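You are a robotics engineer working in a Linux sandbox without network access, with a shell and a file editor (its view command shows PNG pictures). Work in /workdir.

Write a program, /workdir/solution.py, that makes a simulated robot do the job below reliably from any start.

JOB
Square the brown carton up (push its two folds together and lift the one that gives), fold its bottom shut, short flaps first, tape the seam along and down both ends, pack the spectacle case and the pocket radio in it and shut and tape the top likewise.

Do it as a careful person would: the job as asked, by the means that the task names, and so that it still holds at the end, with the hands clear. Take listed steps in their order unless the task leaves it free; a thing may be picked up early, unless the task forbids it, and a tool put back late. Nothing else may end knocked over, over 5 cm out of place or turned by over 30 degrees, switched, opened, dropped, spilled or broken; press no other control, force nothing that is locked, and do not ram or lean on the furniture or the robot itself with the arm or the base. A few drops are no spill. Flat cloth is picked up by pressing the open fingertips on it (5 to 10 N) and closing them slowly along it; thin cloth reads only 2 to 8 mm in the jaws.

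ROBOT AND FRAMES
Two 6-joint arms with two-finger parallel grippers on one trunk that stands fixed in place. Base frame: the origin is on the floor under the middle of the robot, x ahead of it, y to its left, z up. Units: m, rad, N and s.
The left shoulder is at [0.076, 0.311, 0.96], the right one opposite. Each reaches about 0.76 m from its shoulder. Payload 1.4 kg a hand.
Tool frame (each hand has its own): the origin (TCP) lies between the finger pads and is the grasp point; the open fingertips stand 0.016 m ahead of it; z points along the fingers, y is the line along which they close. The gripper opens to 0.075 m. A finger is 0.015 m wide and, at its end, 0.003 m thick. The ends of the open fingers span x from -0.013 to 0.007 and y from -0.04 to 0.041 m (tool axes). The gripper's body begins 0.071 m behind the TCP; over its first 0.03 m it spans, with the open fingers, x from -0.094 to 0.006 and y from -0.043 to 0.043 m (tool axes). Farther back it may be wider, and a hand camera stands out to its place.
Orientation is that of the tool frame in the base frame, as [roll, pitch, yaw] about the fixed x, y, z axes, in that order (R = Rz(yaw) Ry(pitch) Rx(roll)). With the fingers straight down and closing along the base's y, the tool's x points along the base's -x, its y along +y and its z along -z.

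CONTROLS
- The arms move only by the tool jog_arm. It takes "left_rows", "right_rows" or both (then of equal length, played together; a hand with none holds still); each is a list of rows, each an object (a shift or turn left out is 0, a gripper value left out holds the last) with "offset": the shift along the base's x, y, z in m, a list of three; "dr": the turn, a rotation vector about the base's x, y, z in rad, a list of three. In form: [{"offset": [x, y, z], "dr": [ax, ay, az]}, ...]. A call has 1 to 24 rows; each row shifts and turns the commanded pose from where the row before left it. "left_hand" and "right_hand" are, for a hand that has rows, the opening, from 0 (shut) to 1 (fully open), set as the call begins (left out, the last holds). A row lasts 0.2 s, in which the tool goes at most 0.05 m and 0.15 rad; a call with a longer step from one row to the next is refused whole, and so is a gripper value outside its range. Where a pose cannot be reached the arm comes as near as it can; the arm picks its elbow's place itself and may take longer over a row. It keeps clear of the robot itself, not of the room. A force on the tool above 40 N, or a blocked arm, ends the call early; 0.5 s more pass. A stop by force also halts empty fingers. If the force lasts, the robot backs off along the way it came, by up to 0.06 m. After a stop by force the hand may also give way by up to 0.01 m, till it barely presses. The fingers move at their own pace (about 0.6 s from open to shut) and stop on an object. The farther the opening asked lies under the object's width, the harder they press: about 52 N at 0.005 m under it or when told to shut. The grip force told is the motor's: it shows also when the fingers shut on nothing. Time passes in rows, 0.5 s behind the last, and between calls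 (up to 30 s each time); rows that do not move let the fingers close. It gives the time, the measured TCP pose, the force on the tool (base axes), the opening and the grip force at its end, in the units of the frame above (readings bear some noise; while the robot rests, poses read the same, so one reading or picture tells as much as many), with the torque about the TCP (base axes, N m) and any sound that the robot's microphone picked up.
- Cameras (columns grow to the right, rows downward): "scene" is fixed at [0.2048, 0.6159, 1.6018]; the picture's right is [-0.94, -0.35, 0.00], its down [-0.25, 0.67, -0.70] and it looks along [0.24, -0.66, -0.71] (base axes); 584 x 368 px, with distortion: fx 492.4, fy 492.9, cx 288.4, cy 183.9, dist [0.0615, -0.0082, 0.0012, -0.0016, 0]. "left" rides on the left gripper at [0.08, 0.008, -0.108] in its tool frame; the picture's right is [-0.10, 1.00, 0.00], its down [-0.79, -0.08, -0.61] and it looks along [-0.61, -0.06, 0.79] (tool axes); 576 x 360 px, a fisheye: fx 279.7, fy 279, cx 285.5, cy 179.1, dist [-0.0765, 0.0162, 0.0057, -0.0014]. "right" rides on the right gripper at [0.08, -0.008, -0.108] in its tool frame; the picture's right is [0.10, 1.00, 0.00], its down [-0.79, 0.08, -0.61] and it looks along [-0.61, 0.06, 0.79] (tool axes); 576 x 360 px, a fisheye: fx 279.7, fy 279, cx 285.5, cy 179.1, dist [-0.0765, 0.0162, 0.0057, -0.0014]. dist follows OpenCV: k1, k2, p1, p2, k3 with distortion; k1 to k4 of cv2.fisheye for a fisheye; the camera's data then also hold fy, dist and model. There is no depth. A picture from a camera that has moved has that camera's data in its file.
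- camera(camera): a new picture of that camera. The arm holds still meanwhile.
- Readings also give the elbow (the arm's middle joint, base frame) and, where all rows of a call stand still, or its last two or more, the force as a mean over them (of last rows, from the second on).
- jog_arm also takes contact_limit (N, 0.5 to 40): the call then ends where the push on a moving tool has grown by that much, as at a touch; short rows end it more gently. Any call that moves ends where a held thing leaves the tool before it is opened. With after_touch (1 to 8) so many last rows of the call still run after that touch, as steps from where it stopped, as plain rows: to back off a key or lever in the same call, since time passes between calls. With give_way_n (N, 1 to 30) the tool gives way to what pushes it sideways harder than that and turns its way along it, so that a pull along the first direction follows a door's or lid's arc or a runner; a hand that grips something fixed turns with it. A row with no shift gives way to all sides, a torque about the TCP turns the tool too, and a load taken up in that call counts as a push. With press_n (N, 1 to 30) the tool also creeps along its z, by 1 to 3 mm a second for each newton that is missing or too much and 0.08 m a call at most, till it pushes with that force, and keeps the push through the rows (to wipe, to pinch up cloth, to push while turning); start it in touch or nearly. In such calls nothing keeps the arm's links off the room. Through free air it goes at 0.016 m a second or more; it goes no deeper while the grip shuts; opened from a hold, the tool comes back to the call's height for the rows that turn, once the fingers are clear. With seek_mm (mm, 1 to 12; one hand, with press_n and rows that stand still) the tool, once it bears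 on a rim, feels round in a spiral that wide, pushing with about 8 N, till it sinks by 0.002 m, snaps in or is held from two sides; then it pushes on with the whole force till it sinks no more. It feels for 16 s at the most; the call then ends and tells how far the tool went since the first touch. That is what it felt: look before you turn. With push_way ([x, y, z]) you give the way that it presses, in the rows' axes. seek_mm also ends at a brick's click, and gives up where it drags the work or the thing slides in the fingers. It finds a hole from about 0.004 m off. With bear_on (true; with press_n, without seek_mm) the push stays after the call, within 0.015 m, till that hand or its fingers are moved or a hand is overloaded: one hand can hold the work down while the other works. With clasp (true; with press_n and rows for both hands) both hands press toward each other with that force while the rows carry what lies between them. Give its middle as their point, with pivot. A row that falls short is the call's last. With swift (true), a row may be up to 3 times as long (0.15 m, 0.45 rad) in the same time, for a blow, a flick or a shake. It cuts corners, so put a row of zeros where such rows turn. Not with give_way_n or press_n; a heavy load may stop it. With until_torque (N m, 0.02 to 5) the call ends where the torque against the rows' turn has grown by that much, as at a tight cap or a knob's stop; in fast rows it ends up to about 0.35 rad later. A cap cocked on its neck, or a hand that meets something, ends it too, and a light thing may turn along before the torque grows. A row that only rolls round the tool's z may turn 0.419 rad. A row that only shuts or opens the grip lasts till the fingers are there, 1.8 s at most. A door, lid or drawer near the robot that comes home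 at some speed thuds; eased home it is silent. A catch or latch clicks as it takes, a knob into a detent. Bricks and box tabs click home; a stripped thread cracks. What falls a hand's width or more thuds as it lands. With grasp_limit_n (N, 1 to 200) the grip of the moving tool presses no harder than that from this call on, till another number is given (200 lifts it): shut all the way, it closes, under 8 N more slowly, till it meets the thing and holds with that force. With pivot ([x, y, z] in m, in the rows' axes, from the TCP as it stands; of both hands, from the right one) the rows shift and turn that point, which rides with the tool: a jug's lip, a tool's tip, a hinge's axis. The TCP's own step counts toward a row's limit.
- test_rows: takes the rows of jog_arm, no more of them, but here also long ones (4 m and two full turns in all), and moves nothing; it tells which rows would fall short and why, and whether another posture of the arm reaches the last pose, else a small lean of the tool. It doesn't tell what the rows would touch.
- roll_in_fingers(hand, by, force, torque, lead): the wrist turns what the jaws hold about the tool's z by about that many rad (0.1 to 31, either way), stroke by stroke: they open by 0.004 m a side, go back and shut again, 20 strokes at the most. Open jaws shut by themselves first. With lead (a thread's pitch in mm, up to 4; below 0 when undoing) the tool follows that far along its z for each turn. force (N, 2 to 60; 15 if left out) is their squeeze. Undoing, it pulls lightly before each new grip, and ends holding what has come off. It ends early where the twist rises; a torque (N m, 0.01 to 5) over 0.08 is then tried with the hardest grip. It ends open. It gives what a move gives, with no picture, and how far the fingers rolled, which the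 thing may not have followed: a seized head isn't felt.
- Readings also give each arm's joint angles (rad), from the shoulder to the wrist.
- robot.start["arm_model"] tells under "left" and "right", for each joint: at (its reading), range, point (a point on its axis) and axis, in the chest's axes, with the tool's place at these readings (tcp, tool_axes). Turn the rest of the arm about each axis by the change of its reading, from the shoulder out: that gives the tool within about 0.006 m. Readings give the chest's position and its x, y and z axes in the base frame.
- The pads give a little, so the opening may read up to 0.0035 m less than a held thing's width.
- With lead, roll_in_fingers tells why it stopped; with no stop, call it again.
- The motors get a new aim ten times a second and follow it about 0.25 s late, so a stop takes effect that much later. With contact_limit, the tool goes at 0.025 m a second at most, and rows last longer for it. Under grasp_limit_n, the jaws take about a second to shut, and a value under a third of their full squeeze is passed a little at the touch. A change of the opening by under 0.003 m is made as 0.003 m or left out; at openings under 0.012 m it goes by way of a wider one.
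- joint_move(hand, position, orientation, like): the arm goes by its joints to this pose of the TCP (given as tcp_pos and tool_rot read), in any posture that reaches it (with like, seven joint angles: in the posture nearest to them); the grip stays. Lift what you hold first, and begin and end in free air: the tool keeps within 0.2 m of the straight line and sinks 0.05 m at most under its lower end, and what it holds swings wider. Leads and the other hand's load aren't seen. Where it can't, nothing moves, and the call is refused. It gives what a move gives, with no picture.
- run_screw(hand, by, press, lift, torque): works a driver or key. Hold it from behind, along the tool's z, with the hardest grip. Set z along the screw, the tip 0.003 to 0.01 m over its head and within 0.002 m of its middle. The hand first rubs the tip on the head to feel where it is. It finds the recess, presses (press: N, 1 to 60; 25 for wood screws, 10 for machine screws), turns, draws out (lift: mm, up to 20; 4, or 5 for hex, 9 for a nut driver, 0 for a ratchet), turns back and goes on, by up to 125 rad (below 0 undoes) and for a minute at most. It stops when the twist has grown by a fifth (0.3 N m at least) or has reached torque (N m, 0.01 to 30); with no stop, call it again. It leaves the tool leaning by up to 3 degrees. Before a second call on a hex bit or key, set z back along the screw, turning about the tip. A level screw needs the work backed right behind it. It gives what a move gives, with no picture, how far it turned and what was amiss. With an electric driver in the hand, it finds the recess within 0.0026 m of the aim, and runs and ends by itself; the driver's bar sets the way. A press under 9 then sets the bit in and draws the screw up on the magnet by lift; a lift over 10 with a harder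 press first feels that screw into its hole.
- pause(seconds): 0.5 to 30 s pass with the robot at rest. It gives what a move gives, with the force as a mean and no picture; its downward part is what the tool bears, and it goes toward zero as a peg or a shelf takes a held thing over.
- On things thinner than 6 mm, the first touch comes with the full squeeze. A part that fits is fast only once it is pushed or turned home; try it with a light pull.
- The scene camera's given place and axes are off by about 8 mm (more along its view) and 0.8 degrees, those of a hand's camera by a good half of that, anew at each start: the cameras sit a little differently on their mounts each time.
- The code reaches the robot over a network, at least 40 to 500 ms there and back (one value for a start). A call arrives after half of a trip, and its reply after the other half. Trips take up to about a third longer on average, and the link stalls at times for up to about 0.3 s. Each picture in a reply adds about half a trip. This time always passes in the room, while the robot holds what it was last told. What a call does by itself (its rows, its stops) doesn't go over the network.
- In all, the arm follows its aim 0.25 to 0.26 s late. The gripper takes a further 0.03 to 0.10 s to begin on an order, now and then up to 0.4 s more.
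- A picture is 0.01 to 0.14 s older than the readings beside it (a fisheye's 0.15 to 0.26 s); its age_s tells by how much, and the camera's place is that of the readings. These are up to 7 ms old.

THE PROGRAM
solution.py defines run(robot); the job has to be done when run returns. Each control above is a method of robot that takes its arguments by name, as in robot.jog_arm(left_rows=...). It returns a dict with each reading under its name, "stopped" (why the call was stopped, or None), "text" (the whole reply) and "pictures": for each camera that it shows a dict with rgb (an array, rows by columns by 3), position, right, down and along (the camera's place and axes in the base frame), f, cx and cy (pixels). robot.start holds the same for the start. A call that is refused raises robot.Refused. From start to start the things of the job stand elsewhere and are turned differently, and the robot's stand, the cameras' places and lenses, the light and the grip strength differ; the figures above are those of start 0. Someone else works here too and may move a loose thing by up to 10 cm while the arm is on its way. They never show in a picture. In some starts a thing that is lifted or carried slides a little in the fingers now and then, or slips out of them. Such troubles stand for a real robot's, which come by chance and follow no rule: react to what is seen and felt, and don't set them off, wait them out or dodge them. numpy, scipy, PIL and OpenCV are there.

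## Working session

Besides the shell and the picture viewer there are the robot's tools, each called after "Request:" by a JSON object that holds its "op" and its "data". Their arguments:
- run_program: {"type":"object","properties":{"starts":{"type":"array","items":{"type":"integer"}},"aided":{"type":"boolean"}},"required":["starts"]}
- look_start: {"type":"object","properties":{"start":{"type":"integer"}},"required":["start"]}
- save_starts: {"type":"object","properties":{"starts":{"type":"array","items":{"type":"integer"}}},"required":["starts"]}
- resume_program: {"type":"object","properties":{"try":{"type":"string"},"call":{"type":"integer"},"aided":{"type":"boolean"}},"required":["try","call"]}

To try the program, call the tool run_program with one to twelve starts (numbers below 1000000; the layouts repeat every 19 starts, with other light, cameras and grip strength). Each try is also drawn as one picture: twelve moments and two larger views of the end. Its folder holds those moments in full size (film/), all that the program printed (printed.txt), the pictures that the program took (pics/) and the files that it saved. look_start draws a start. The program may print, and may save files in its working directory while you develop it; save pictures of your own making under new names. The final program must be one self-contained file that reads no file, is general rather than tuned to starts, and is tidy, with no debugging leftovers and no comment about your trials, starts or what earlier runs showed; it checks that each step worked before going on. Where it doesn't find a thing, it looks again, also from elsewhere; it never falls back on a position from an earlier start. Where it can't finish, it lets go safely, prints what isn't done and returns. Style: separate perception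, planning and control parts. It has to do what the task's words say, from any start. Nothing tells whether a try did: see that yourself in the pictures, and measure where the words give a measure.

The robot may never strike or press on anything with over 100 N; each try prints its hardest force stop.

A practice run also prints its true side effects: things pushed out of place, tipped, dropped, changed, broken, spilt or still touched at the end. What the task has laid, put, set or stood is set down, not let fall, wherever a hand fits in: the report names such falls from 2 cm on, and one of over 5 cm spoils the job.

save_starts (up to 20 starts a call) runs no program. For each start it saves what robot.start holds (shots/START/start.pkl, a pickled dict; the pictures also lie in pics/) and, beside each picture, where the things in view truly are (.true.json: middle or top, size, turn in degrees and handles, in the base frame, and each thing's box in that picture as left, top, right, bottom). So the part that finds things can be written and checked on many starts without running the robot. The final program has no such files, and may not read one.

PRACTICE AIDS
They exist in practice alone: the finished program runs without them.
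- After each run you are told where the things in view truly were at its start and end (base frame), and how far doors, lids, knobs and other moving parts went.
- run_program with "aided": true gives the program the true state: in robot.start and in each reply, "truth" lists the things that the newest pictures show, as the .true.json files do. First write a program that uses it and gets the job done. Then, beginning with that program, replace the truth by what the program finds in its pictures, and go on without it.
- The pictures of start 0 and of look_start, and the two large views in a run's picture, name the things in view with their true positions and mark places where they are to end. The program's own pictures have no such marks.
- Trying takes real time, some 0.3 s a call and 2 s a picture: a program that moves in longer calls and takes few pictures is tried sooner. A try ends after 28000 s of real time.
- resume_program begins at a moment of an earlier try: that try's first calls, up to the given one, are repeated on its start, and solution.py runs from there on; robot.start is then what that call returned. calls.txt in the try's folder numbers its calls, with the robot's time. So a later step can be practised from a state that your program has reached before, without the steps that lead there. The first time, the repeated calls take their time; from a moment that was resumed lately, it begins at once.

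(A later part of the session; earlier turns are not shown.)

```bash
cd /workdir; grep -n '^class \|^def \|^[A-Z_]* = ' dev/src/5_planning.py; sed -n '/^class Grasp/,/^class Seam/p' dev/src/5_planning.py
```

```text
5:class Aim:
26:def poses_of(aims):
30:def room(spheres, boxes, other=None):
39:def route(arm, start, goal, shape, boxes, other):
81:def way_out(hand, tcp, axes, shape, boxes, other):
93:def viewpoint(hand, target, wanted, boxes, other):
112:def ease(hand, tcp, axes, scenes, shape, other=None):
121:def overall(eases):
125:ATTITUDES = np.array([tool(yaw, tilt, roll) for yaw in range(0, 360, 20) for tilt in (10, 28, 46, 64, 80)
129:def attitude(hand, points, shares, scenes, other=None, tilt=90, spin=ZERO):
157:def footing(carton, world):
164:def best_place(thing, rate, start, spread, content=0.0):
171:class Squaring:
233:def squaring_place(world):
246:def pinching(centre, axes, wall, angle, slant, side, reach):
258:class Upending:
309:def upending_place(carton, world, target):
318:class Creasing:
343:class Grasp:
398:CARRYINGS = [Grasp(Gun, np.array([ahead, 0, 0]), tool(0, tilt)) for ahead, tilt in ((0, 20), (0.012, 31), (0.02, 41))]
399:TAPING = Grasp(Gun, np.array([0.028, 0, 0.002]), tool(0, 14, 180))
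400:RIM_PINCHES = [Grasp(Tray, np.array([along, across, 0.014]), tool(turn, tilt)) for along in (-0.108, 0.108)
404:def taking_ease(hand, grasps, thing, boxes):
410:class Seam:
476:class Stroke(namedtuple('Stroke', 'wall side angle hold', defaults=[0])):
503:def full_bend(carton, strokes):
507:def folding_attitude(hand, carton, strokes, boxes, other=None):
523:def easiest_strokes(carton, choices, boxes, others):
537:def folding_place(carton, world):
546:def taping_place(carton, world, content=0.0):
559:def tipping_place(carton, world):
570:def clear_place(carton, world):
578:def carrying_for(guns, world):
584:def parking_place(gun, carrying, work, world):
599:def resting_place(home, carrying, world):
611:class Packing:
635:PACKINGS = {kind: [Packing(kind, turn, tilt) for tilt in (39, 44, 49) for turn in (0, 180)] for kind in Packing.BERTHS}
638:def packing_for(item, carton, boxes):
648:def is_berthed(item, carton):
656:def drawing_for(item, carton, boxes):
668:def nominal_packing(world):
672:def packing_place(carton, world, content=0.0):
688:def pinch_for(trays, world):
698:def tray_place(world):
class Grasp:
    """How the tool sits on a kind of thing: the TCP and the tool's axes in the thing's own frame."""
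    kind: type
    point: np.ndarray
    axes: np.ndarray

    BACK = 0.1

    @property
    def opening(self):
        return min(self.kind.width + 0.035, OPEN)

    def in_tool(self, points):
        return (points - self.point) @ self.axes

    def shape(self):
        """Spheres round the hand and the thing, in the tool frame."""
        spheres = self.kind.own_spheres()
        spheres[:, :3] = self.in_tool(spheres[:, :3])
        return np.vstack([hand_spheres(self.kind.width), spheres])

    def held(self, tcp, axes):
        """The thing in a hand with that pose."""
        return Held(self.kind, tcp + axes @ self.in_tool(ZERO), axes @ self.axes.T)

    def on(self, thing, up=0.0, force=ZERO):
        """The aim that holds the thing where it is, or above that."""
        return Aim(thing.centre + up * UP, thing.axes @ self.axes, force, self.in_tool(ZERO))

    def before(self, thing, back=BACK):
        """The aim from which the open fingers go straight to the thing, and from which their camera sees it."""
        aim = self.on(thing)
        return aim.moved(-back * unit(aim.axes[:, 2] - 0.15 * UP))

    def stations(self, thing):
        """The aims before, at and after the taking of a thing."""
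        return [self.before(thing), self.on(thing), self.on(thing, 0.06)]

    def skewed(self, hand, thing, boxes):
        """The grasp, turned as little as will let the hand reach a thing; the closing fingers then turn the thing.

        Also gives how easy that is.
        """
        def axes(skews):
            return turned(np.radians(skews) @ np.eye(3)[[0, 2]]) @ self.axes

        def rate(skews):
            tcp = poses_of(self.stations(thing))[0]
            eases = ease(hand, tcp, np.stack([thing.axes @ axes(skews)] * 3, 1), [boxes] * 3, hand_spheres(self.opening))
            return np.minimum(eases.min(-1), 0.55) - norm(skews) / 50

        score, skew = maximise(rate, (0, 0), (10, 10), 40, 5)
        return replace(self, axes=axes(skew)), score


CARRYINGS = [Grasp(Gun, np.array([ahead, 0, 0]), tool(0, tilt)) for ahead, tilt in ((0, 20), (0.012, 31), (0.02, 41))]
TAPING = Grasp(Gun, np.array([0.028, 0, 0.002]), tool(0, 14, 180))
RIM_PINCHES = [Grasp(Tray, np.array([along, across, 0.014]), tool(turn, tilt)) for along in (-0.108, 0.108)
               for across in (-0.04, 0.04) for turn in (-90, 90) for tilt in (10, 18, 26, 34)]


def taking_ease(hand, grasps, thing, boxes):
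    """How easily a hand takes a thing in each of the grasps."""
    tcp, axes = map(np.array, zip(*(poses_of(grasp.stations(thing)) for grasp in grasps)))
    return ease(hand, tcp, axes, [boxes] * 3, hand_spheres(grasps[0].opening)).min(-1)


class Seam:
```

```bash
cd /workdir; sed -n '1,170p' dev/src/5_planning.py; echo ......; sed -n '535,715p' dev/src/5_planning.py
```

```text
# ======================================================================================================================
# Planning
# ======================================================================================================================
@dataclass(frozen=True, eq=False)
class Aim:
    """The tool's point `at` (in its own frame) is to be at `point`, pushing with `force`."""
    point: np.ndarray
    axes: np.ndarray
    force: np.ndarray = field(default_factory=ZERO.copy)
    at: np.ndarray = field(default_factory=TIP.copy)

    def pose(self):
        return self.point - self.axes @ self.at, self.axes

    def moved(self, shift, force=ZERO):
        return Aim(self.point + shift, self.axes, force, self.at)

    def bearable(self, hand, most):
        """The aim with no more force than a command that leads by `most` gives; a longer lead counts as a block."""
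        arm = ARMS[hand]
        q = arm.solve(*self.pose())[0]
        lead = norm(arm.pose(q + arm.lead(q, self.at, self.force))[0] - arm.pose(q)[0])
        return self.moved(ZERO, self.force * most / max(lead, most))


def poses_of(aims):
    return tuple(map(np.array, zip(*(aim.pose() for aim in aims))))


def room(spheres, boxes, other=None):
    """The free distance round each sphere: to the table, the trunk, the boxes and the other arm's spheres."""
    centres = spheres[..., :3]
    free = np.minimum(centres[..., 2] - TABLE, box_distance(centres, boxes + [TRUNK]))
    if other is not None:
        free = np.minimum(free, sphere_distance(centres, other) - np.minimum(1.5 * spheres[..., 3], 0.025))
    return free - spheres[..., 3]


def route(arm, start, goal, shape, boxes, other):
    """Joint angles to pass through on the way to the goal, or None. Near its ends the way may be as tight as they."""
    levers = np.array([0.45, 0.45, 0.35, 0.2, 0.2, 0.08])
    steps = np.linspace(0, 1, 17)[:, None]
    rng = np.random.default_rng(0)

    def far(a, b):
        return norm((a - b) * levers)

    def free(q):
        return room(arm.spheres(q, shape), boxes, other).min(-1)

    at_start, at_goal = free(start) - 0.002, free(goal) - 0.002

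    def clear(q):
        need = np.minimum(0.03, np.minimum(at_start + 0.15 * far(q, start), at_goal + 0.15 * far(q, goal)))
        return (free(q) >= need) & (arm.solve(*arm.pose(q))[1] > 0)

    def joined(a, b):
        return clear(a[..., None, :] + (b - a)[..., None, :] * steps[1:-1]).all(-1)

    if joined(start, goal):
        return [goal]
    firsts = seconds = np.empty((0, 6))
    for spread in (0.2, 0.35, 0.5, 0.6, 0.8, 0.8):
        vias = start + (goal - start) * rng.random((200, 1)) + spread * rng.normal(size=(200, 6))
        vias = np.clip(vias, arm.LOW + 0.1, arm.HIGH - 0.1)
        vias = vias[clear(vias)]
        out, home = joined(start, vias), joined(goal, vias)
        if (out & home).any():
            vias = vias[out & home]
            return [vias[np.argmin(far(vias, start) + far(vias, goal))], goal]
        firsts, seconds = np.vstack([firsts, vias[out]]), np.vstack([seconds, vias[home]])
        if len(firsts) and len(seconds):
            length = far(firsts, start)[:, None] + far(firsts[:, None], seconds) + far(seconds, goal)
            i, j = np.unravel_index(np.argsort(length, axis=None)[:120], length.shape)
            good = np.flatnonzero(joined(firsts[i], seconds[j]))
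            if len(good):
                return [firsts[i[good[0]]], seconds[j[good[0]]], goal]
    return None


def way_out(hand, tcp, axes, shape, boxes, other):
    """The shift that gets a hand clear of what it touches: back along its fingers and up, unless that is barred."""
    arm, liked = ARMS[hand], unit(0.7 * UP - axes[:, 2])

    def score(ways):
        q, margin = arm.solve(tcp + unit(ways)[:, None] * np.array([[0.015], [0.035], [0.06]]), axes)
        free = np.minimum(room(arm.spheres(q, shape), boxes, other).min(-1), 0.025)
        return free.mean(-1) / 0.01 + np.minimum(10 * margin.min(-1), 1) + unit(ways) @ liked

    return 0.06 * unit(maximise(score, liked, [0.6] * 3, 48, 4)[1])


def viewpoint(hand, target, wanted, boxes, other):
    """An aim from which the hand's camera has the target in the free part of its picture, near the wanted place."""
    arm, place, shape = ARMS[hand], camera_mount(hand)[0], hand_spheres(OPEN)

    def poses(p):
        eye = wanted + p[:, :3]
        sight = unit(target - eye)
        axes = frame(sight, unit(arm.base - target) * [1, 1, 0] - 0.5 * UP) @ about(2, p[:, 3]) @ about(1, 0.3 + p[:, 4])
        return eye - axes @ place, axes

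    def score(p):
        q, margin = arm.solve(*poses(p))
        free = room(arm.spheres(q, shape), boxes, other).min(-1)
        return np.minimum(margin / 0.1, 2) + np.minimum(free / 0.045, 1) - 2 * norm(p[:, :3]) - 0.05 * np.abs(p[:, 3]) - 6 * p[:, 4] ** 2

    tcp, axes = poses(maximise(score, np.zeros(5), [0.05, 0.05, 0.05, 0.5, 0.06])[1][None])
    return Aim(tcp[0], axes[0], at=ZERO)


def ease(hand, tcp, axes, scenes, shape, other=None):
    """How easily a hand takes a row of poses, each among its own boxes: 1 is ample, below 0 it cannot."""
    q, margin = ARMS[hand].solve(tcp, axes)
    spheres = ARMS[hand].spheres(q, shape)
    free = np.stack([room(spheres[..., k, :, :], boxes, other) for k, boxes in enumerate(scenes)], -2)
    from_tips = np.r_[norm((shape[:, :3] - TIP) * [1, 0, 1]), np.ones(len(Arm.LINK_RADII))]
    return np.minimum(np.minimum(margin / 0.35, (free / np.minimum(0.25 * from_tips, 0.02)).min(-1)), 1.2)


def overall(eases):
    return eases.min(-1) + 0.1 * eases.mean(-1)


ATTITUDES = np.array([tool(yaw, tilt, roll) for yaw in range(0, 360, 20) for tilt in (10, 28, 46, 64, 80)
                      for roll in range(0, 360, 30)])


def attitude(hand, points, shares, scenes, other=None, tilt=90, spin=ZERO):
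    """The easiest axes for a shut hand whose tip goes through the points, as a function of the share of the way.

    On the way the hand turns by about the rotation vector `spin`. Also gives how easy it is.
    """
    points, shape = np.array(points), hand_spheres(0)

    def rate(axes):
        eases = ease(hand, points - axes @ TIP, axes, scenes, shape, other)
        return overall(eases - 3 * np.maximum(cos(tilt) + axes[..., 2, 2], 0))

    def varied(seed, p, shares):
        turn = (p[..., None, 3:] + spin / 2) * (2 * np.clip(shares, 0, 1)[:, None] - 1)
        return turned(turn) @ turned(p[..., None, :3]) @ seed

    tried = varied(ATTITUDES[:, None], np.zeros(6), shares)
    reached = np.argsort(-ARMS[hand].solve(points - tried @ TIP, tried)[1].min(-1))[:300]
    seeds, scores, best = ATTITUDES[reached], rate(tried[reached]), []
    for _ in range(3):
        seed = seeds[np.argmax(scores)]
        scores[(seeds * seed).sum((1, 2)) > 2.2] = -np.inf
        best.append((*maximise(lambda p: rate(varied(seed, p, shares)) - (0.15 + 0.7 * norm(spin)) * norm(p[:, 3:]),
                               np.zeros(6), [0.2] * 3 + [0.12] * 3), seed))
    score, p, seed = max(best, key=lambda found: found[0])
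    note('attitude', hand, score, np.degrees(2 * p[3:] + spin))
    return (lambda share: varied(seed, p, [share])[0]), score


def footing(carton, world):
    """How well a carton is placed: 1 if it is well on the table and clear of the other things, below 0 if it is not."""
    hull = carton.hull()[0]
    inside = carton.x - world.front - (0.06 if carton.lying or carton.shut else np.abs(hull.axes[0]) @ hull.half - 0.025)
    return min(inside, *(plan_distance(hull, box) for box in world.surroundings() + world.reserved)) / 0.018


def best_place(thing, rate, start, spread, content=0.0):
    """The thing at the place that rates best, sought round an x, y and yaw; it stays if that gains less than `content`."""
    score, best = maximise(lambda rows: np.array([rate(thing.at(row, row[2])) for row in rows]), start, spread, 40, 6)
    note('place', rate.__qualname__.split('.')[0], score, best, rate(thing))
    return thing if rate(thing) > score - content else thing.at(best, best[2])


......


def folding_place(carton, world):
    """Where, and how turned, both hands reach the standing carton's short flaps with ease."""
    def rate(there):
        away = np.hypot(3 * (there.x - 0.42), 2 * (there.y + 0.13)) + 0.015 * abs(there.yaw + 80)
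        return min(footing(there, world), 1) - away

    return best_place(carton, rate, [0.44, -0.16, -80], [0.03, 0.05, 4])


def taping_place(carton, world, content=0.0):
    """Where, and how turned, the standing carton is best taped."""
    boxes = world.surroundings(Gun.name)

    def rate(there):
        shut = there.folded(dict.fromkeys(range(4), 90))
        placing = min(footing(shut, world), (there.x - world.front - 0.07) / 0.02)
        away = 1.5 * np.hypot(there.x - 0.44, there.y + 0.11) + 0.01 * abs(there.yaw + 39)
        return min(Seam(shut).ease(boxes), placing, 1) - away

    return best_place(carton, rate, [0.47, -0.13, -40], [0.025, 0.04, 5], content)


def tipping_place(carton, world):
    """Where the standing carton is best tipped away from the robot."""
    def rate(there):
        lying = Carton(*(there.place + 0.04 * there.across)[:2], there.yaw, shut=True)
        edge = there.x - carton.depth * there.across[0] - END * abs(there.along[0]) - world.front
        placing = min(footing(there, world), footing(lying, world), edge / 0.02 + 2.5, 1)
        return placing - 2 * np.hypot(there.x - 0.43, there.y + 0.12) - 0.015 * abs(there.yaw + 78)

    return best_place(carton, rate, [0.45, -0.15, -78], [0.03, 0.04, 6])


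def clear_place(carton, world):
    """The nearest place at which the carton leaves the reserved places free."""
    def rate(there):
        return min(footing(there, world), 1) - 3 * there.apart(carton) - 0.005 * abs(there.yaw + 70)

    return best_place(carton, rate, [carton.x, carton.y - 0.03, -60], [0.02, 0.05, 10], 0.3)


def carrying_for(guns, world):
    """The first grasp that takes the tape gun with ease at each of these places, else the easiest."""
    boxes = world.surroundings(Gun.name)
    return max(CARRYINGS, key=lambda grasp: round(min(grasp.skewed('right', gun, boxes)[1] for gun in guns), 2))


def parking_place(gun, carrying, work, world):
    """Where the tape gun can be laid down from the carrying grasp and taken in the taping grasp, clear of the work."""
    boxes, body = world.surroundings(Gun.name), Gun.own_spheres()[:, :3]

    def rate(there):
        aims = [grasp.on(there, up) for grasp in (carrying, TAPING) for up in (0, 0.09)]
        way = np.array([body @ on.axes.T + on.centre for on in (gun.toward(there, share) for share in (0.3, 0.6, 1))])
        clear = min((norm((way[-1] - work.place)[:, :2]).min() - 0.17) / 0.05, box_distance(way, boxes).min() / 0.04,
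                    (there.x - world.front - 0.02) / 0.04)
        eases = ease('right', *poses_of(aims), [boxes] * len(aims), hand_spheres(0.055))
        return min(eases.min(), clear, 1) - norm(there.place - gun.place) - 0.002 * abs(there.yaw - gun.yaw)

    return best_place(gun, rate, [gun.x - 0.03, -0.58, 55], [0.03, 0.05, 15])


def resting_place(home, carrying, world):
    """The place nearest to its own at which the tape gun can be laid down from a grasp."""
    boxes = world.surroundings(Gun.name)

    def rate(there):
        aims = [carrying.on(there, up) for up in (0, 0.08)]
        away = np.hypot(norm(there.place - home.place + 0.075 * (there.along - home.along)), 0.0015 * (there.yaw - home.yaw))
        return min(ease('right', *poses_of(aims), [boxes] * 2, hand_spheres(0.055)).min(), 0.45) - 6 * away

    return best_place(home, rate, [home.x, home.y, home.yaw], [0.015, 0.015, 8])


class Packing:
    """How the left hand stands an item in the carton: toward its right end, clear of the left flap's sweep.

    The item is gripped near that end, so that the hand's camera fits in too, and leans so that the fingers do.
    """
    BERTHS = {Case: (0.03, 0.025, 10, 0.038), Radio: (0.042, -0.032, -10, 0.025), FlatRadio: (0.042, -0.034, -16, 0.025)}

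    def __init__(self, kind, turn=0, tilt=41):
        self.kind, self.turn = kind, turn
        self.along, self.across, self.lean, ahead = self.BERTHS[kind]
        self.grasp = Grasp(kind, ahead * heading(turn) + max(kind.half[2] - 0.013, 0.023 - kind.half[2]) * UP, tool(turn, tilt))

    def way(self, carton):
        """The item over the flaps, within them, and in its place."""
        stations = ((self.kind.half[0] - 0.093, 0.6, 0.187), (self.along, 0.8, 0.135), (self.along, 1, 2 * CARD + 0.002))
        return [self.kind(*(carton.place + along * carton.along + share * self.across * carton.across)[:2],
                          carton.yaw + self.turn, TABLE + up, share * self.lean * cos(self.turn))
                for along, share, up in stations]

    def ease(self, stations, boxes):
        aims = [self.grasp.on(item) for item in stations]
        return ease('left', *poses_of(aims), [boxes] * len(aims), hand_spheres(self.kind.width + 0.01)).min()


PACKINGS = {kind: [Packing(kind, turn, tilt) for tilt in (39, 44, 49) for turn in (0, 180)] for kind in Packing.BERTHS}


def packing_for(item, carton, boxes):
    """The way round, and the hand's tilt, at which an item is most easily taken and stood in the carton."""
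    def rate(packing):
        taking = packing.grasp.skewed('left', item, boxes + carton.hull())[1]
        return round(min(taking, packing.ease(packing.way(carton), boxes)), 2)

    note('packing for', [rate(packing) for packing in PACKINGS[type(item)]])
    return max(PACKINGS[type(item)], key=rate)


def is_berthed(item, carton):
    """Whether an item in the carton is out of the left flap's sweep; the case must also leave room for the radio."""
    core = core_of(item)[0]
    corners = (core.centre + lattice((-1, 1), (-1, 1), 1) * core.half @ core.axes.T - carton.centre) @ carton.axes
    from_hinge = np.hypot(corners[:, 0] + HALF_LENGTH, HINGE_HEIGHT[LEFT] - corners[:, 2]).min() - item.rounding
    return from_hinge > FLAP - 0.007 and (not isinstance(item, Case) or corners[:, 1].min() - item.rounding > -0.024)


def drawing_for(item, carton, boxes):
    """The hand, and its aim as a function of the share of the way, for a fingertip that draws an item to its berth."""
    lead = 0.55 * item.half[0]
    start = item.centre + lead * np.sign(item.along @ carton.along) * item.along + item.half[2] * UP
    goal = carton.place + carton.axes @ [HALF_LENGTH - item.half[0] + lead, 1.2 * Packing.BERTHS[type(item)][1], start[2]]
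    stations = ((0, 0.14), (0, 0.07), (0, 0.004), (1, 0.004), (1, 0.07), (1, 0.14))
    points, shares = [start + share * (goal - start) + up * UP for share, up in stations], [at[0] for at in stations]
    found = {hand: attitude(hand, points, shares, [boxes + carton.parts()] * len(points)) for hand in HANDS}
    hand = max(HANDS, key=lambda hand: found[hand][1])
    return hand, lambda share: Aim(start + share * (goal - start), found[hand][0](share))


def nominal_packing(world):
    return Carton(max(0.43, world.front + 0.1), -0.13, -55, lying=False, shut=True)


def packing_place(carton, world, content=0.0):
    """Where the open carton is within easy reach of the left hand, and out of its way as it takes the items."""
    boxes, liked = world.surroundings(), nominal_packing(world)
    packings = [(item, packing_for(item, liked, world.surroundings(item.name))) for item in world.items]
    q = ARMS['left'].solve(*poses_of([aim for item, packing in packings for aim in packing.grasp.stations(item)]))[0]
    taking = ARMS['left'].spheres(q, hand_spheres(OPEN))

    def rate(there):
        reach = min(packing.ease(packing.way(there), boxes) for _, packing in packings)
        clear = (box_distance(taking[..., :3], there.hull()) - taking[..., 3]).min() / 0.04
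        away = 1.5 * norm(there.place - liked.place) + 0.005 * abs(there.yaw - liked.yaw)
        return min(reach, clear, footing(there, world), 1) - away

    return best_place(carton, rate, [liked.x, liked.y - 0.02, liked.yaw], [0.03, 0.05, 10], content)


def pinch_for(trays, world):
    """The pinch on its rim that slides the tray most easily between these places, and how easy that is."""
    here, boxes, eases = world.things[Tray.name], world.obstacles(Tray.name, Case.name, Radio.name), []
    for tray in trays:
        items = [box for item in world.items for box in here.carries(item, tray).hull()]
        eases.append(taking_ease('left', RIM_PINCHES, tray, boxes + items))
    eases = np.min(eases, 0)
    return RIM_PINCHES[np.argmax(np.minimum(eases, 0.7).round(2))], eases.max()


def tray_place(world):
    """Where the tray leaves room for the work and has its items within easy reach."""
    tray, work, leaflet = world.things[Tray.name], nominal_packing(world).hull(), world.things[Leaflet.name].hull()

    def clearance(there):
        return min(plan_distance(there.hull()[0], box) for box in world.carton.hull() + leaflet)

    def rate(there):
        reach = min(taking_ease('left', [packing.grasp for packing in PACKINGS[type(item)]], tray.carries(item, there),
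                                work + leaflet).max() for item in world.items)
        inside = min(there.x - world.front - 0.1, world.left - there.y - 0.11, max(tray.x, world.front + 0.2) - there.x)
        way = min(clearance(tray.toward(there, share)) for share in (0.2, 0.5, 1)) - min(clearance(tray), 0.02)
        moving = min(pinch_for([tray, there], world)[1] + 0.4, inside / 0.02 + 1, way / 0.005 + 1.2)
        return min(reach + 0.3, plan_distance(there.hull()[0], work[0]) / 0.07, moving, 1) - 1.5 * there.apart(tray)

    return best_place(tray, rate, [tray.x - 0.02, tray.y + 0.06, tray.yaw], [0.03, 0.05, 10], 0.45)
```

```bash
cd /workdir; cat dev/ed.py; cat dev/src/6_control.py; sed -n 1,40p dev/src/1_geometry.py
```

```text
import re,glob
def F(k): return glob.glob('/workdir/dev/src/%d_*.py'%k)[0]
def sub(k,a,b,n=1):
    f=F(k); s=open(f).read(); assert a in s,(f,a); open(f,'w').write(s.replace(a,b,n))
def put(k,head,text):
    """replace the def/class starting with head (incl. indentation) by text"""
    f=F(k); L=open(f).read().split('\n'); i=[n for n,l in enumerate(L) if l.startswith(head)]; assert len(i)==1,(head,i); i=i[0]
    ind=len(head)-len(head.lstrip()); j=i+1
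    while j<len(L) and (not L[j].strip() or len(L[j])-len(L[j].lstrip())>ind): j+=1
    while not L[j-1].strip(): j-=1
    new=text.strip('\n').split('\n') if text.strip() else []
    if not new:
        while j<len(L) and not L[j].strip(): j+=1
    open(f,'w').write('\n'.join(L[:i]+new+L[j:]))
def before(k,head,text):
    f=F(k); s=open(f).read(); assert s.count('\n'+head)==1,(head,s.count('\n'+head))
    open(f,'w').write(s.replace('\n'+head,'\n'+text.strip('\n')+('\n\n' if head.startswith(' ') else '\n\n\n')+head))
# ======================================================================================================================
# Control
# ======================================================================================================================
class Arms:
    """Drives the soft arms. Their commands lead the aims by what the wanted force, the load and friction take."""
    MOST_BIAS, MOST_LEAD = np.array([0.04, 0.04, 0.04, 0.1, 0.1, 0.1]), 0.115

    def __init__(self, robot, calibration):
        self.robot, self.calibration, self.reading = robot, calibration, robot.start
        self.command = {hand: read_pose(self.reading, hand) for hand in HANDS}
        self.aim = {hand: Aim(*self.pose(hand), at=ZERO) for hand in HANDS}
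        self.bias = {hand: np.zeros(6) for hand in HANDS}
        self.load = {hand: None for hand in HANDS}
        self.sounds = ''

    def pose(self, hand):
        offsets, shift = self.calibration.offsets(hand)
        tcp, axes = ARMS[hand].pose(read_joints(self.reading, hand) + offsets)
        return tcp + shift, axes

    def point(self, hand, at=TIP):
        tcp, axes = self.pose(hand)
        return tcp + axes @ at

    def joints(self, hand):
        return ARMS[hand].solve(*self.pose(hand))[0]

    def gap(self, hand):
        return self.reading[hand + '_finger_gap']

    def shape(self, hand, gap=0.0):
        """Spheres round the hand and what it carries, in the tool frame."""
        return self.load[hand].shape() if self.load[hand] else hand_spheres(max(gap, self.gap(hand)))

    def spheres(self, hand):
        return ARMS[hand].spheres(self.joints(hand), self.shape(hand))

    def held(self, hand):
        return self.load[hand].held(*self.pose(hand))

    def call(self, control, **arguments):
        try:
            reply = getattr(self.robot, control)(**arguments)
        except self.robot.Refused as refusal:
            raise Trouble(f'the robot refused a call: {refusal}') from None
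        if 'left_tcp_pos' in reply:
            self.reading = reply
        self.sounds += str(reply.get('heard', ''))
        return reply

    def wait(self, seconds):
        self.call('pause', seconds=seconds)

    def relax(self, hand):
        """Makes the pose that the hand is in its command."""
        self.command[hand] = read_pose(self.reading, hand)
        self.call('joint_move', hand=hand, position=list(self.reading[hand + '_tcp_pos']),
                  orientation=list(self.reading[hand + '_tool_rot']), like=list(self.reading[hand + '_joint angles']))

    def follow(self, paths, step, **options):
        """Takes the commands of the hands through their lists of poses, in rows of at most `step`."""
        rows = {hand: [] for hand in paths}
        last = {hand: self.command[hand] for hand in paths}
        for poses in zip(*paths.values()):
            moves = [(tcp - last[hand][0], turn_between(last[hand][1], axes)) for hand, (tcp, axes) in zip(paths, poses)]
            count = int(max(max(norm(shift) / step, norm(turn) / 0.145) for shift, turn in moves)) + 1
            for hand, (shift, turn) in zip(paths, moves):
                rows[hand] += [{'offset': (shift / count).tolist(), 'dr': (turn / count).tolist()}] * count
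            last = dict(zip(paths, poses))
        for first in range(0, max(map(len, rows.values())), 24):
            reply = self.call('jog_arm', **{hand + '_rows': rows[hand][first:first + 24] for hand in rows}, **options)
            if reply['stopped']:
                self.command = {hand: read_pose(self.reading, hand) for hand in HANDS}
                raise Trouble(reply['stopped'])
            if any('out of reach' in key for key in reply):
                for hand in paths:
                    self.relax(hand)
                raise Trouble('a pose was out of reach')
        self.command.update(last)

    def lead(self, hand, aim):
        """The command that brings the tool to an aim."""
        arm, load = ARMS[hand], self.load[hand]
        offsets, shift = self.calibration.offsets(hand)
        q = arm.solve(*aim.moved(-shift).pose())[0]
        ahead = self.bias[hand] - offsets + arm.lead(q, aim.at, aim.bearable(hand, self.MOST_LEAD).force)
        if load:
            ahead = ahead + arm.lead(q, load.in_tool(load.kind.MASS_CENTRE), load.kind.WEIGHT * UP)
        return arm.pose(np.clip(q + ahead, arm.LOW + 0.01, arm.HIGH - 0.01))

    def send(self, aims, step=0.02, **options):
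        """Moves each hand through its list of aims. Gives how far each is off its last aim."""
        self.aim.update({hand: path[-1] for hand, path in aims.items()})
        self.follow({hand: [self.lead(hand, aim) for aim in path] for hand, path in aims.items()}, step, **options)
        return {hand: self.point(hand, path[-1].at) - path[-1].point for hand, path in aims.items()}

    def learn(self, hand, excused=ZERO):
        """Takes most of the hand's error into its commands, but for the part that is due to what it touches."""
        wanted = ARMS[hand].solve(*self.aim[hand].moved(excused).pose())[0]
        self.bias[hand] = np.clip(self.bias[hand] + 0.7 * (wanted - self.joints(hand)), -self.MOST_BIAS, self.MOST_BIAS)

    def sweep(self, aims_at, values, step=0.02):
        """Moves the hands through the aims that a function gives them for each of the values."""
        stations = [aims_at(value) for value in values]
        return self.send({hand: [aims[hand] for aims in stations] for hand in stations[0]}, step)

    def track(self, aims_at, values, step=0.02, feel=ZERO):
        """Sweeps and learns; in the direction `feel` the hands' places are left to what they touch."""
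        errors = self.sweep(aims_at, values, step)
        for hand, error in errors.items():
            self.learn(hand, feel * (error @ feel))
        return errors

    def reach(self, aims, step=0.02, within=0.003):
        """Goes straight to one aim for each hand, in free air, and trims."""
        for _ in range(3):
            errors = self.track(lambda _: aims, range(2), step)
            if max(norm(error) for error in errors.values()) < within:
                break

    def grip(self, hand, gap, rows=5, **options):
        self.follow({hand: [self.command[hand]] * rows}, 0.01, **{hand + '_hand': gap / OPEN}, **options)

    def travel(self, hand, aim, boxes, gap=None):
        """Goes to an aim round the boxes and the other arm, slowly where they are near. The fingers go to `gap`."""
        arm, here, shape, other = ARMS[hand], self.joints(hand), self.shape(hand, gap or 0.0), self.spheres(OTHER[hand])
        goal, margin = arm.solve(*aim.pose())
        way = route(arm, here, goal, shape, boxes, other)
        if margin < 0 or way is None:
            raise Trouble(f'the {hand} hand finds no way to {aim.point.round(2)}')
        joints = np.vstack([np.linspace(first, last, 150) for first, last in zip([here, *way], way)])
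        tcp, axes = arm.pose(joints)
        moves = np.maximum(norm(np.diff(tcp, axis=0)), 0.3 * norm(turn_between(axes[:-1], axes[1:])))
        free = room(arm.spheres(joints[1:], shape), boxes, other).min(-1)
        rows = np.cumsum(moves / np.clip(0.55 * free, 0.014, 0.037))
        path = [Aim(tcp[k], axes[k], at=ZERO) for k in np.searchsorted(rows, np.arange(1, rows[-1]))]
        self.bias[hand] = np.zeros(6)
        self.send({hand: path + [aim]}, 0.048, **({} if gap is None else {hand + '_hand': gap / OPEN}))


class Roller:
    """Runs the tape gun's roller over a carton by feel. `felt` is how far the carton has proved to be off its place."""

    def __init__(self, arms, seam):
        self.arms, self.seam, self.felt, self.error = arms, seam, ZERO, ZERO

    def roll(self, *stations, feel=ZERO, step=0.01, heed=0.008):
        """Rolls through the stations, feeling for the carton in the direction `feel`. Gives the sounds on the way."""
        def aims_at(station):
            aim = self.seam.rolling(*station)
            return {'right': aim.moved(self.felt, aim.force)}

        self.arms.sounds = ''
        self.error = self.arms.track(aims_at, stations * (2 if len(stations) == 1 else 1), step, feel)['right']
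        self.felt = np.clip(self.felt + feel * np.clip(self.error @ feel, -heed, heed), -0.025, 0.025)
        note('roll', stations[-1], self.error @ self.seam.carton.axes, self.felt @ self.seam.carton.axes, np.degrees(turn_between(self.seam.rolling(*stations[-1]).axes, self.arms.pose('right')[1]) @ self.seam.carton.axes).round(), (self.arms.reading['right_force'] @ self.seam.carton.axes).round(), self.arms.sounds)
        return self.arms.sounds

    def roll_each(self, stations, **options):
        return ''.join(self.roll(station, **options) for station in stations)


class Eyes:
    """Takes the pictures and keeps the world up to date with them."""

    def __init__(self, arms, world):
        self.arms, self.world, self.calibration, self.tints = arms, world, arms.calibration, {}

    def view(self, name, picture, reading):
        joints = {hand: read_joints(reading, hand) for hand in HANDS}
        robot = np.vstack([ARMS[hand].spheres(joints[hand], hand_spheres(reading[hand + '_finger_gap'])) for hand in HANDS])
        view = View(name, picture, joints.get(name), robot, self.tints.get(name))
        self.tints[name] = view.tint
        return self.calibration.correct(view)

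    def shoot(self, names=HANDS + ('scene',)):
        self.arms.wait(0.5)
        return [self.view(name, self.arms.call('camera', camera=name)['pictures'][name], self.arms.reading)
                for name in names]

    def first_views(self):
        """New views and those from the start; the open fingers in them tell where the hands' cameras sit."""
        start = self.arms.robot.start
        views = self.shoot()
        views += [self.view(name, picture, start) for name, picture in start['pictures'].items()]
        for hand in HANDS:
            self.calibration.mount[hand] = mount_shift(hand, [view for view in views if view.name == hand])
        return [self.calibration.correct(view) for view in views]

    def survey(self, views):
        """Looks for all things anywhere on the table. Tells whether those of the job were found."""
        things = [search(views, Carton(0.48, -0.2, -90, corner=2), (0.2, 0.35, 90))[0],
                  search(views, Gun(0.48, -0.45, 0), (0.2, 0.45, 180))[0]]
        for view in views:
            if view.name in HANDS:
                align(view, things)
        sightings = self.calibration.fit(views, things, [], (14, 10, 7, 5, 3, 3))
        self.calibration.learn(sightings[0])
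        things = [sighting.thing for sighting in sightings]
        views = [self.calibration.correct(view) for view in views]
        radio = search(views, Radio(0.48, 0.15, 0), (0.2, 0.3, 90))[0]
        things += [radio, search(views, Case(radio.x, radio.y, radio.yaw), (0.2, 0.2, 90))[0]]
        sightings = self.calibration.fit(views, things, [])
        self.calibration.learn(sightings[0])
        carton, gun, radio, case = (sighting.thing for sighting in sightings)
        tray = search(views, Tray(*(radio.place + case.place)[:2] / 2, case.yaw), (0.06, 0.06, 30))[0]
        leaflet = search(views, Leaflet(0.7, -0.15, -90), (0.18, 0.3, 40))[0]
        carton = carton.at(carton.place, wrap(carton.yaw + 90, 180) - 90)
        for thing in (carton, gun.at(gun.place, wrap(gun.yaw)), radio, case, tray, leaflet):
            self.world.put(thing)
        self.world.front = table_edge(views, np.array([0.05, -0.5, 0]), heading(0), 0.6 * heading(90))[0]
        corner = np.array([self.world.front + 0.02, tray.y + 0.62, 0])
        self.world.left = table_edge(views, corner, heading(-90), 0.15 * heading(0))[1]
        note('survey', [s.agreement for s in sightings], self.world.things, self.world.front, self.world.left)
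        return all(sighting.agreement > 0.45 for sighting in sightings)

    def sighting(self, views, guess, screens, spread=None):
        """Fits a thing to the views, after a search within a spread if one is given."""
        views = [self.calibration.correct(view) for view in views]
        guess = search(views, guess, spread)[0] if spread else guess
        return self.calibration.fit(views, [guess], screens, (20, 14, 9, 6, 4, 3))[0]

    def locate(self, name, views):
        """Fits a thing where it should be, else near there, in each state that it may be in. Tells if it was found."""
        guesses, screens = (self.world.things[name], *self.world.otherwise[name]), self.world.surroundings(name)
        screens += self.world.carton.parts() if name != Carton.name else []
        screens += [box for hand in HANDS if self.arms.load[hand] for box in self.arms.held(hand).parts()]
        found = []
        for spread in (None, guesses[0].roaming):
            found += [self.sighting(views, guess, screens, spread) for guess in guesses]
            best = max(found, key=lambda sighting: sighting.worth)
            note('locate', name, found[-len(guesses):])
            if best.worth > 0.78:
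                break
        if best.worth < 0.55:
            return False
        self.calibration.learn(best)
        self.world.put(best.thing)
        return True

    def locate_load(self, hand, views):
        """Finds how a thing sits in the fingers. Tells whether it was seen."""
        reaches = (30, 20, 14, 9, 6, 4, 3)
        held, agreement, _, _ = self.calibration.fit(views, [self.arms.held(hand)], self.world.obstacles(), reaches)[0]
        tcp, axes = self.arms.pose(hand)
        note('load', agreement, (tcp - held.centre) @ held.axes - self.arms.load[hand].point, np.degrees(turn_between(held.axes.T @ axes, self.arms.load[hand].axes)))
        if agreement > 0.5:
            self.arms.load[hand] = Grasp(held.kind, (tcp - held.centre) @ held.axes, held.axes.T @ axes)
        return agreement > 0.5


"""Squares up a flat carton, tapes its bottom shut, packs it and tapes its top shut, with two arms.

Lengths are in metres, forces in newtons; angles are in degrees unless they belong to a joint or a rotation vector.
The parts, in order: geometry, the robot's model, the things' models, perception, planning, control, skills, the job.
"""
from collections import namedtuple
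from dataclasses import dataclass, field, replace
from itertools import pairwise

import cv2
import numpy as np
from scipy.spatial.transform import Rotation


class Trouble(Exception):
    """A step did not come out as it should."""


# ======================================================================================================================
# Geometry
# ======================================================================================================================
UP = np.array([0.0, 0.0, 1.0])
ZERO = np.zeros(3)
TABLE = 0.735
Box = namedtuple('Box', 'centre axes half')


def norm(v):
    return np.linalg.norm(v, axis=-1)


def unit(v):
    return np.asarray(v, float) / (norm(v)[..., None] + 1e-12)


def cos(degrees):
    return np.cos(np.radians(degrees))


def sin(degrees):
```

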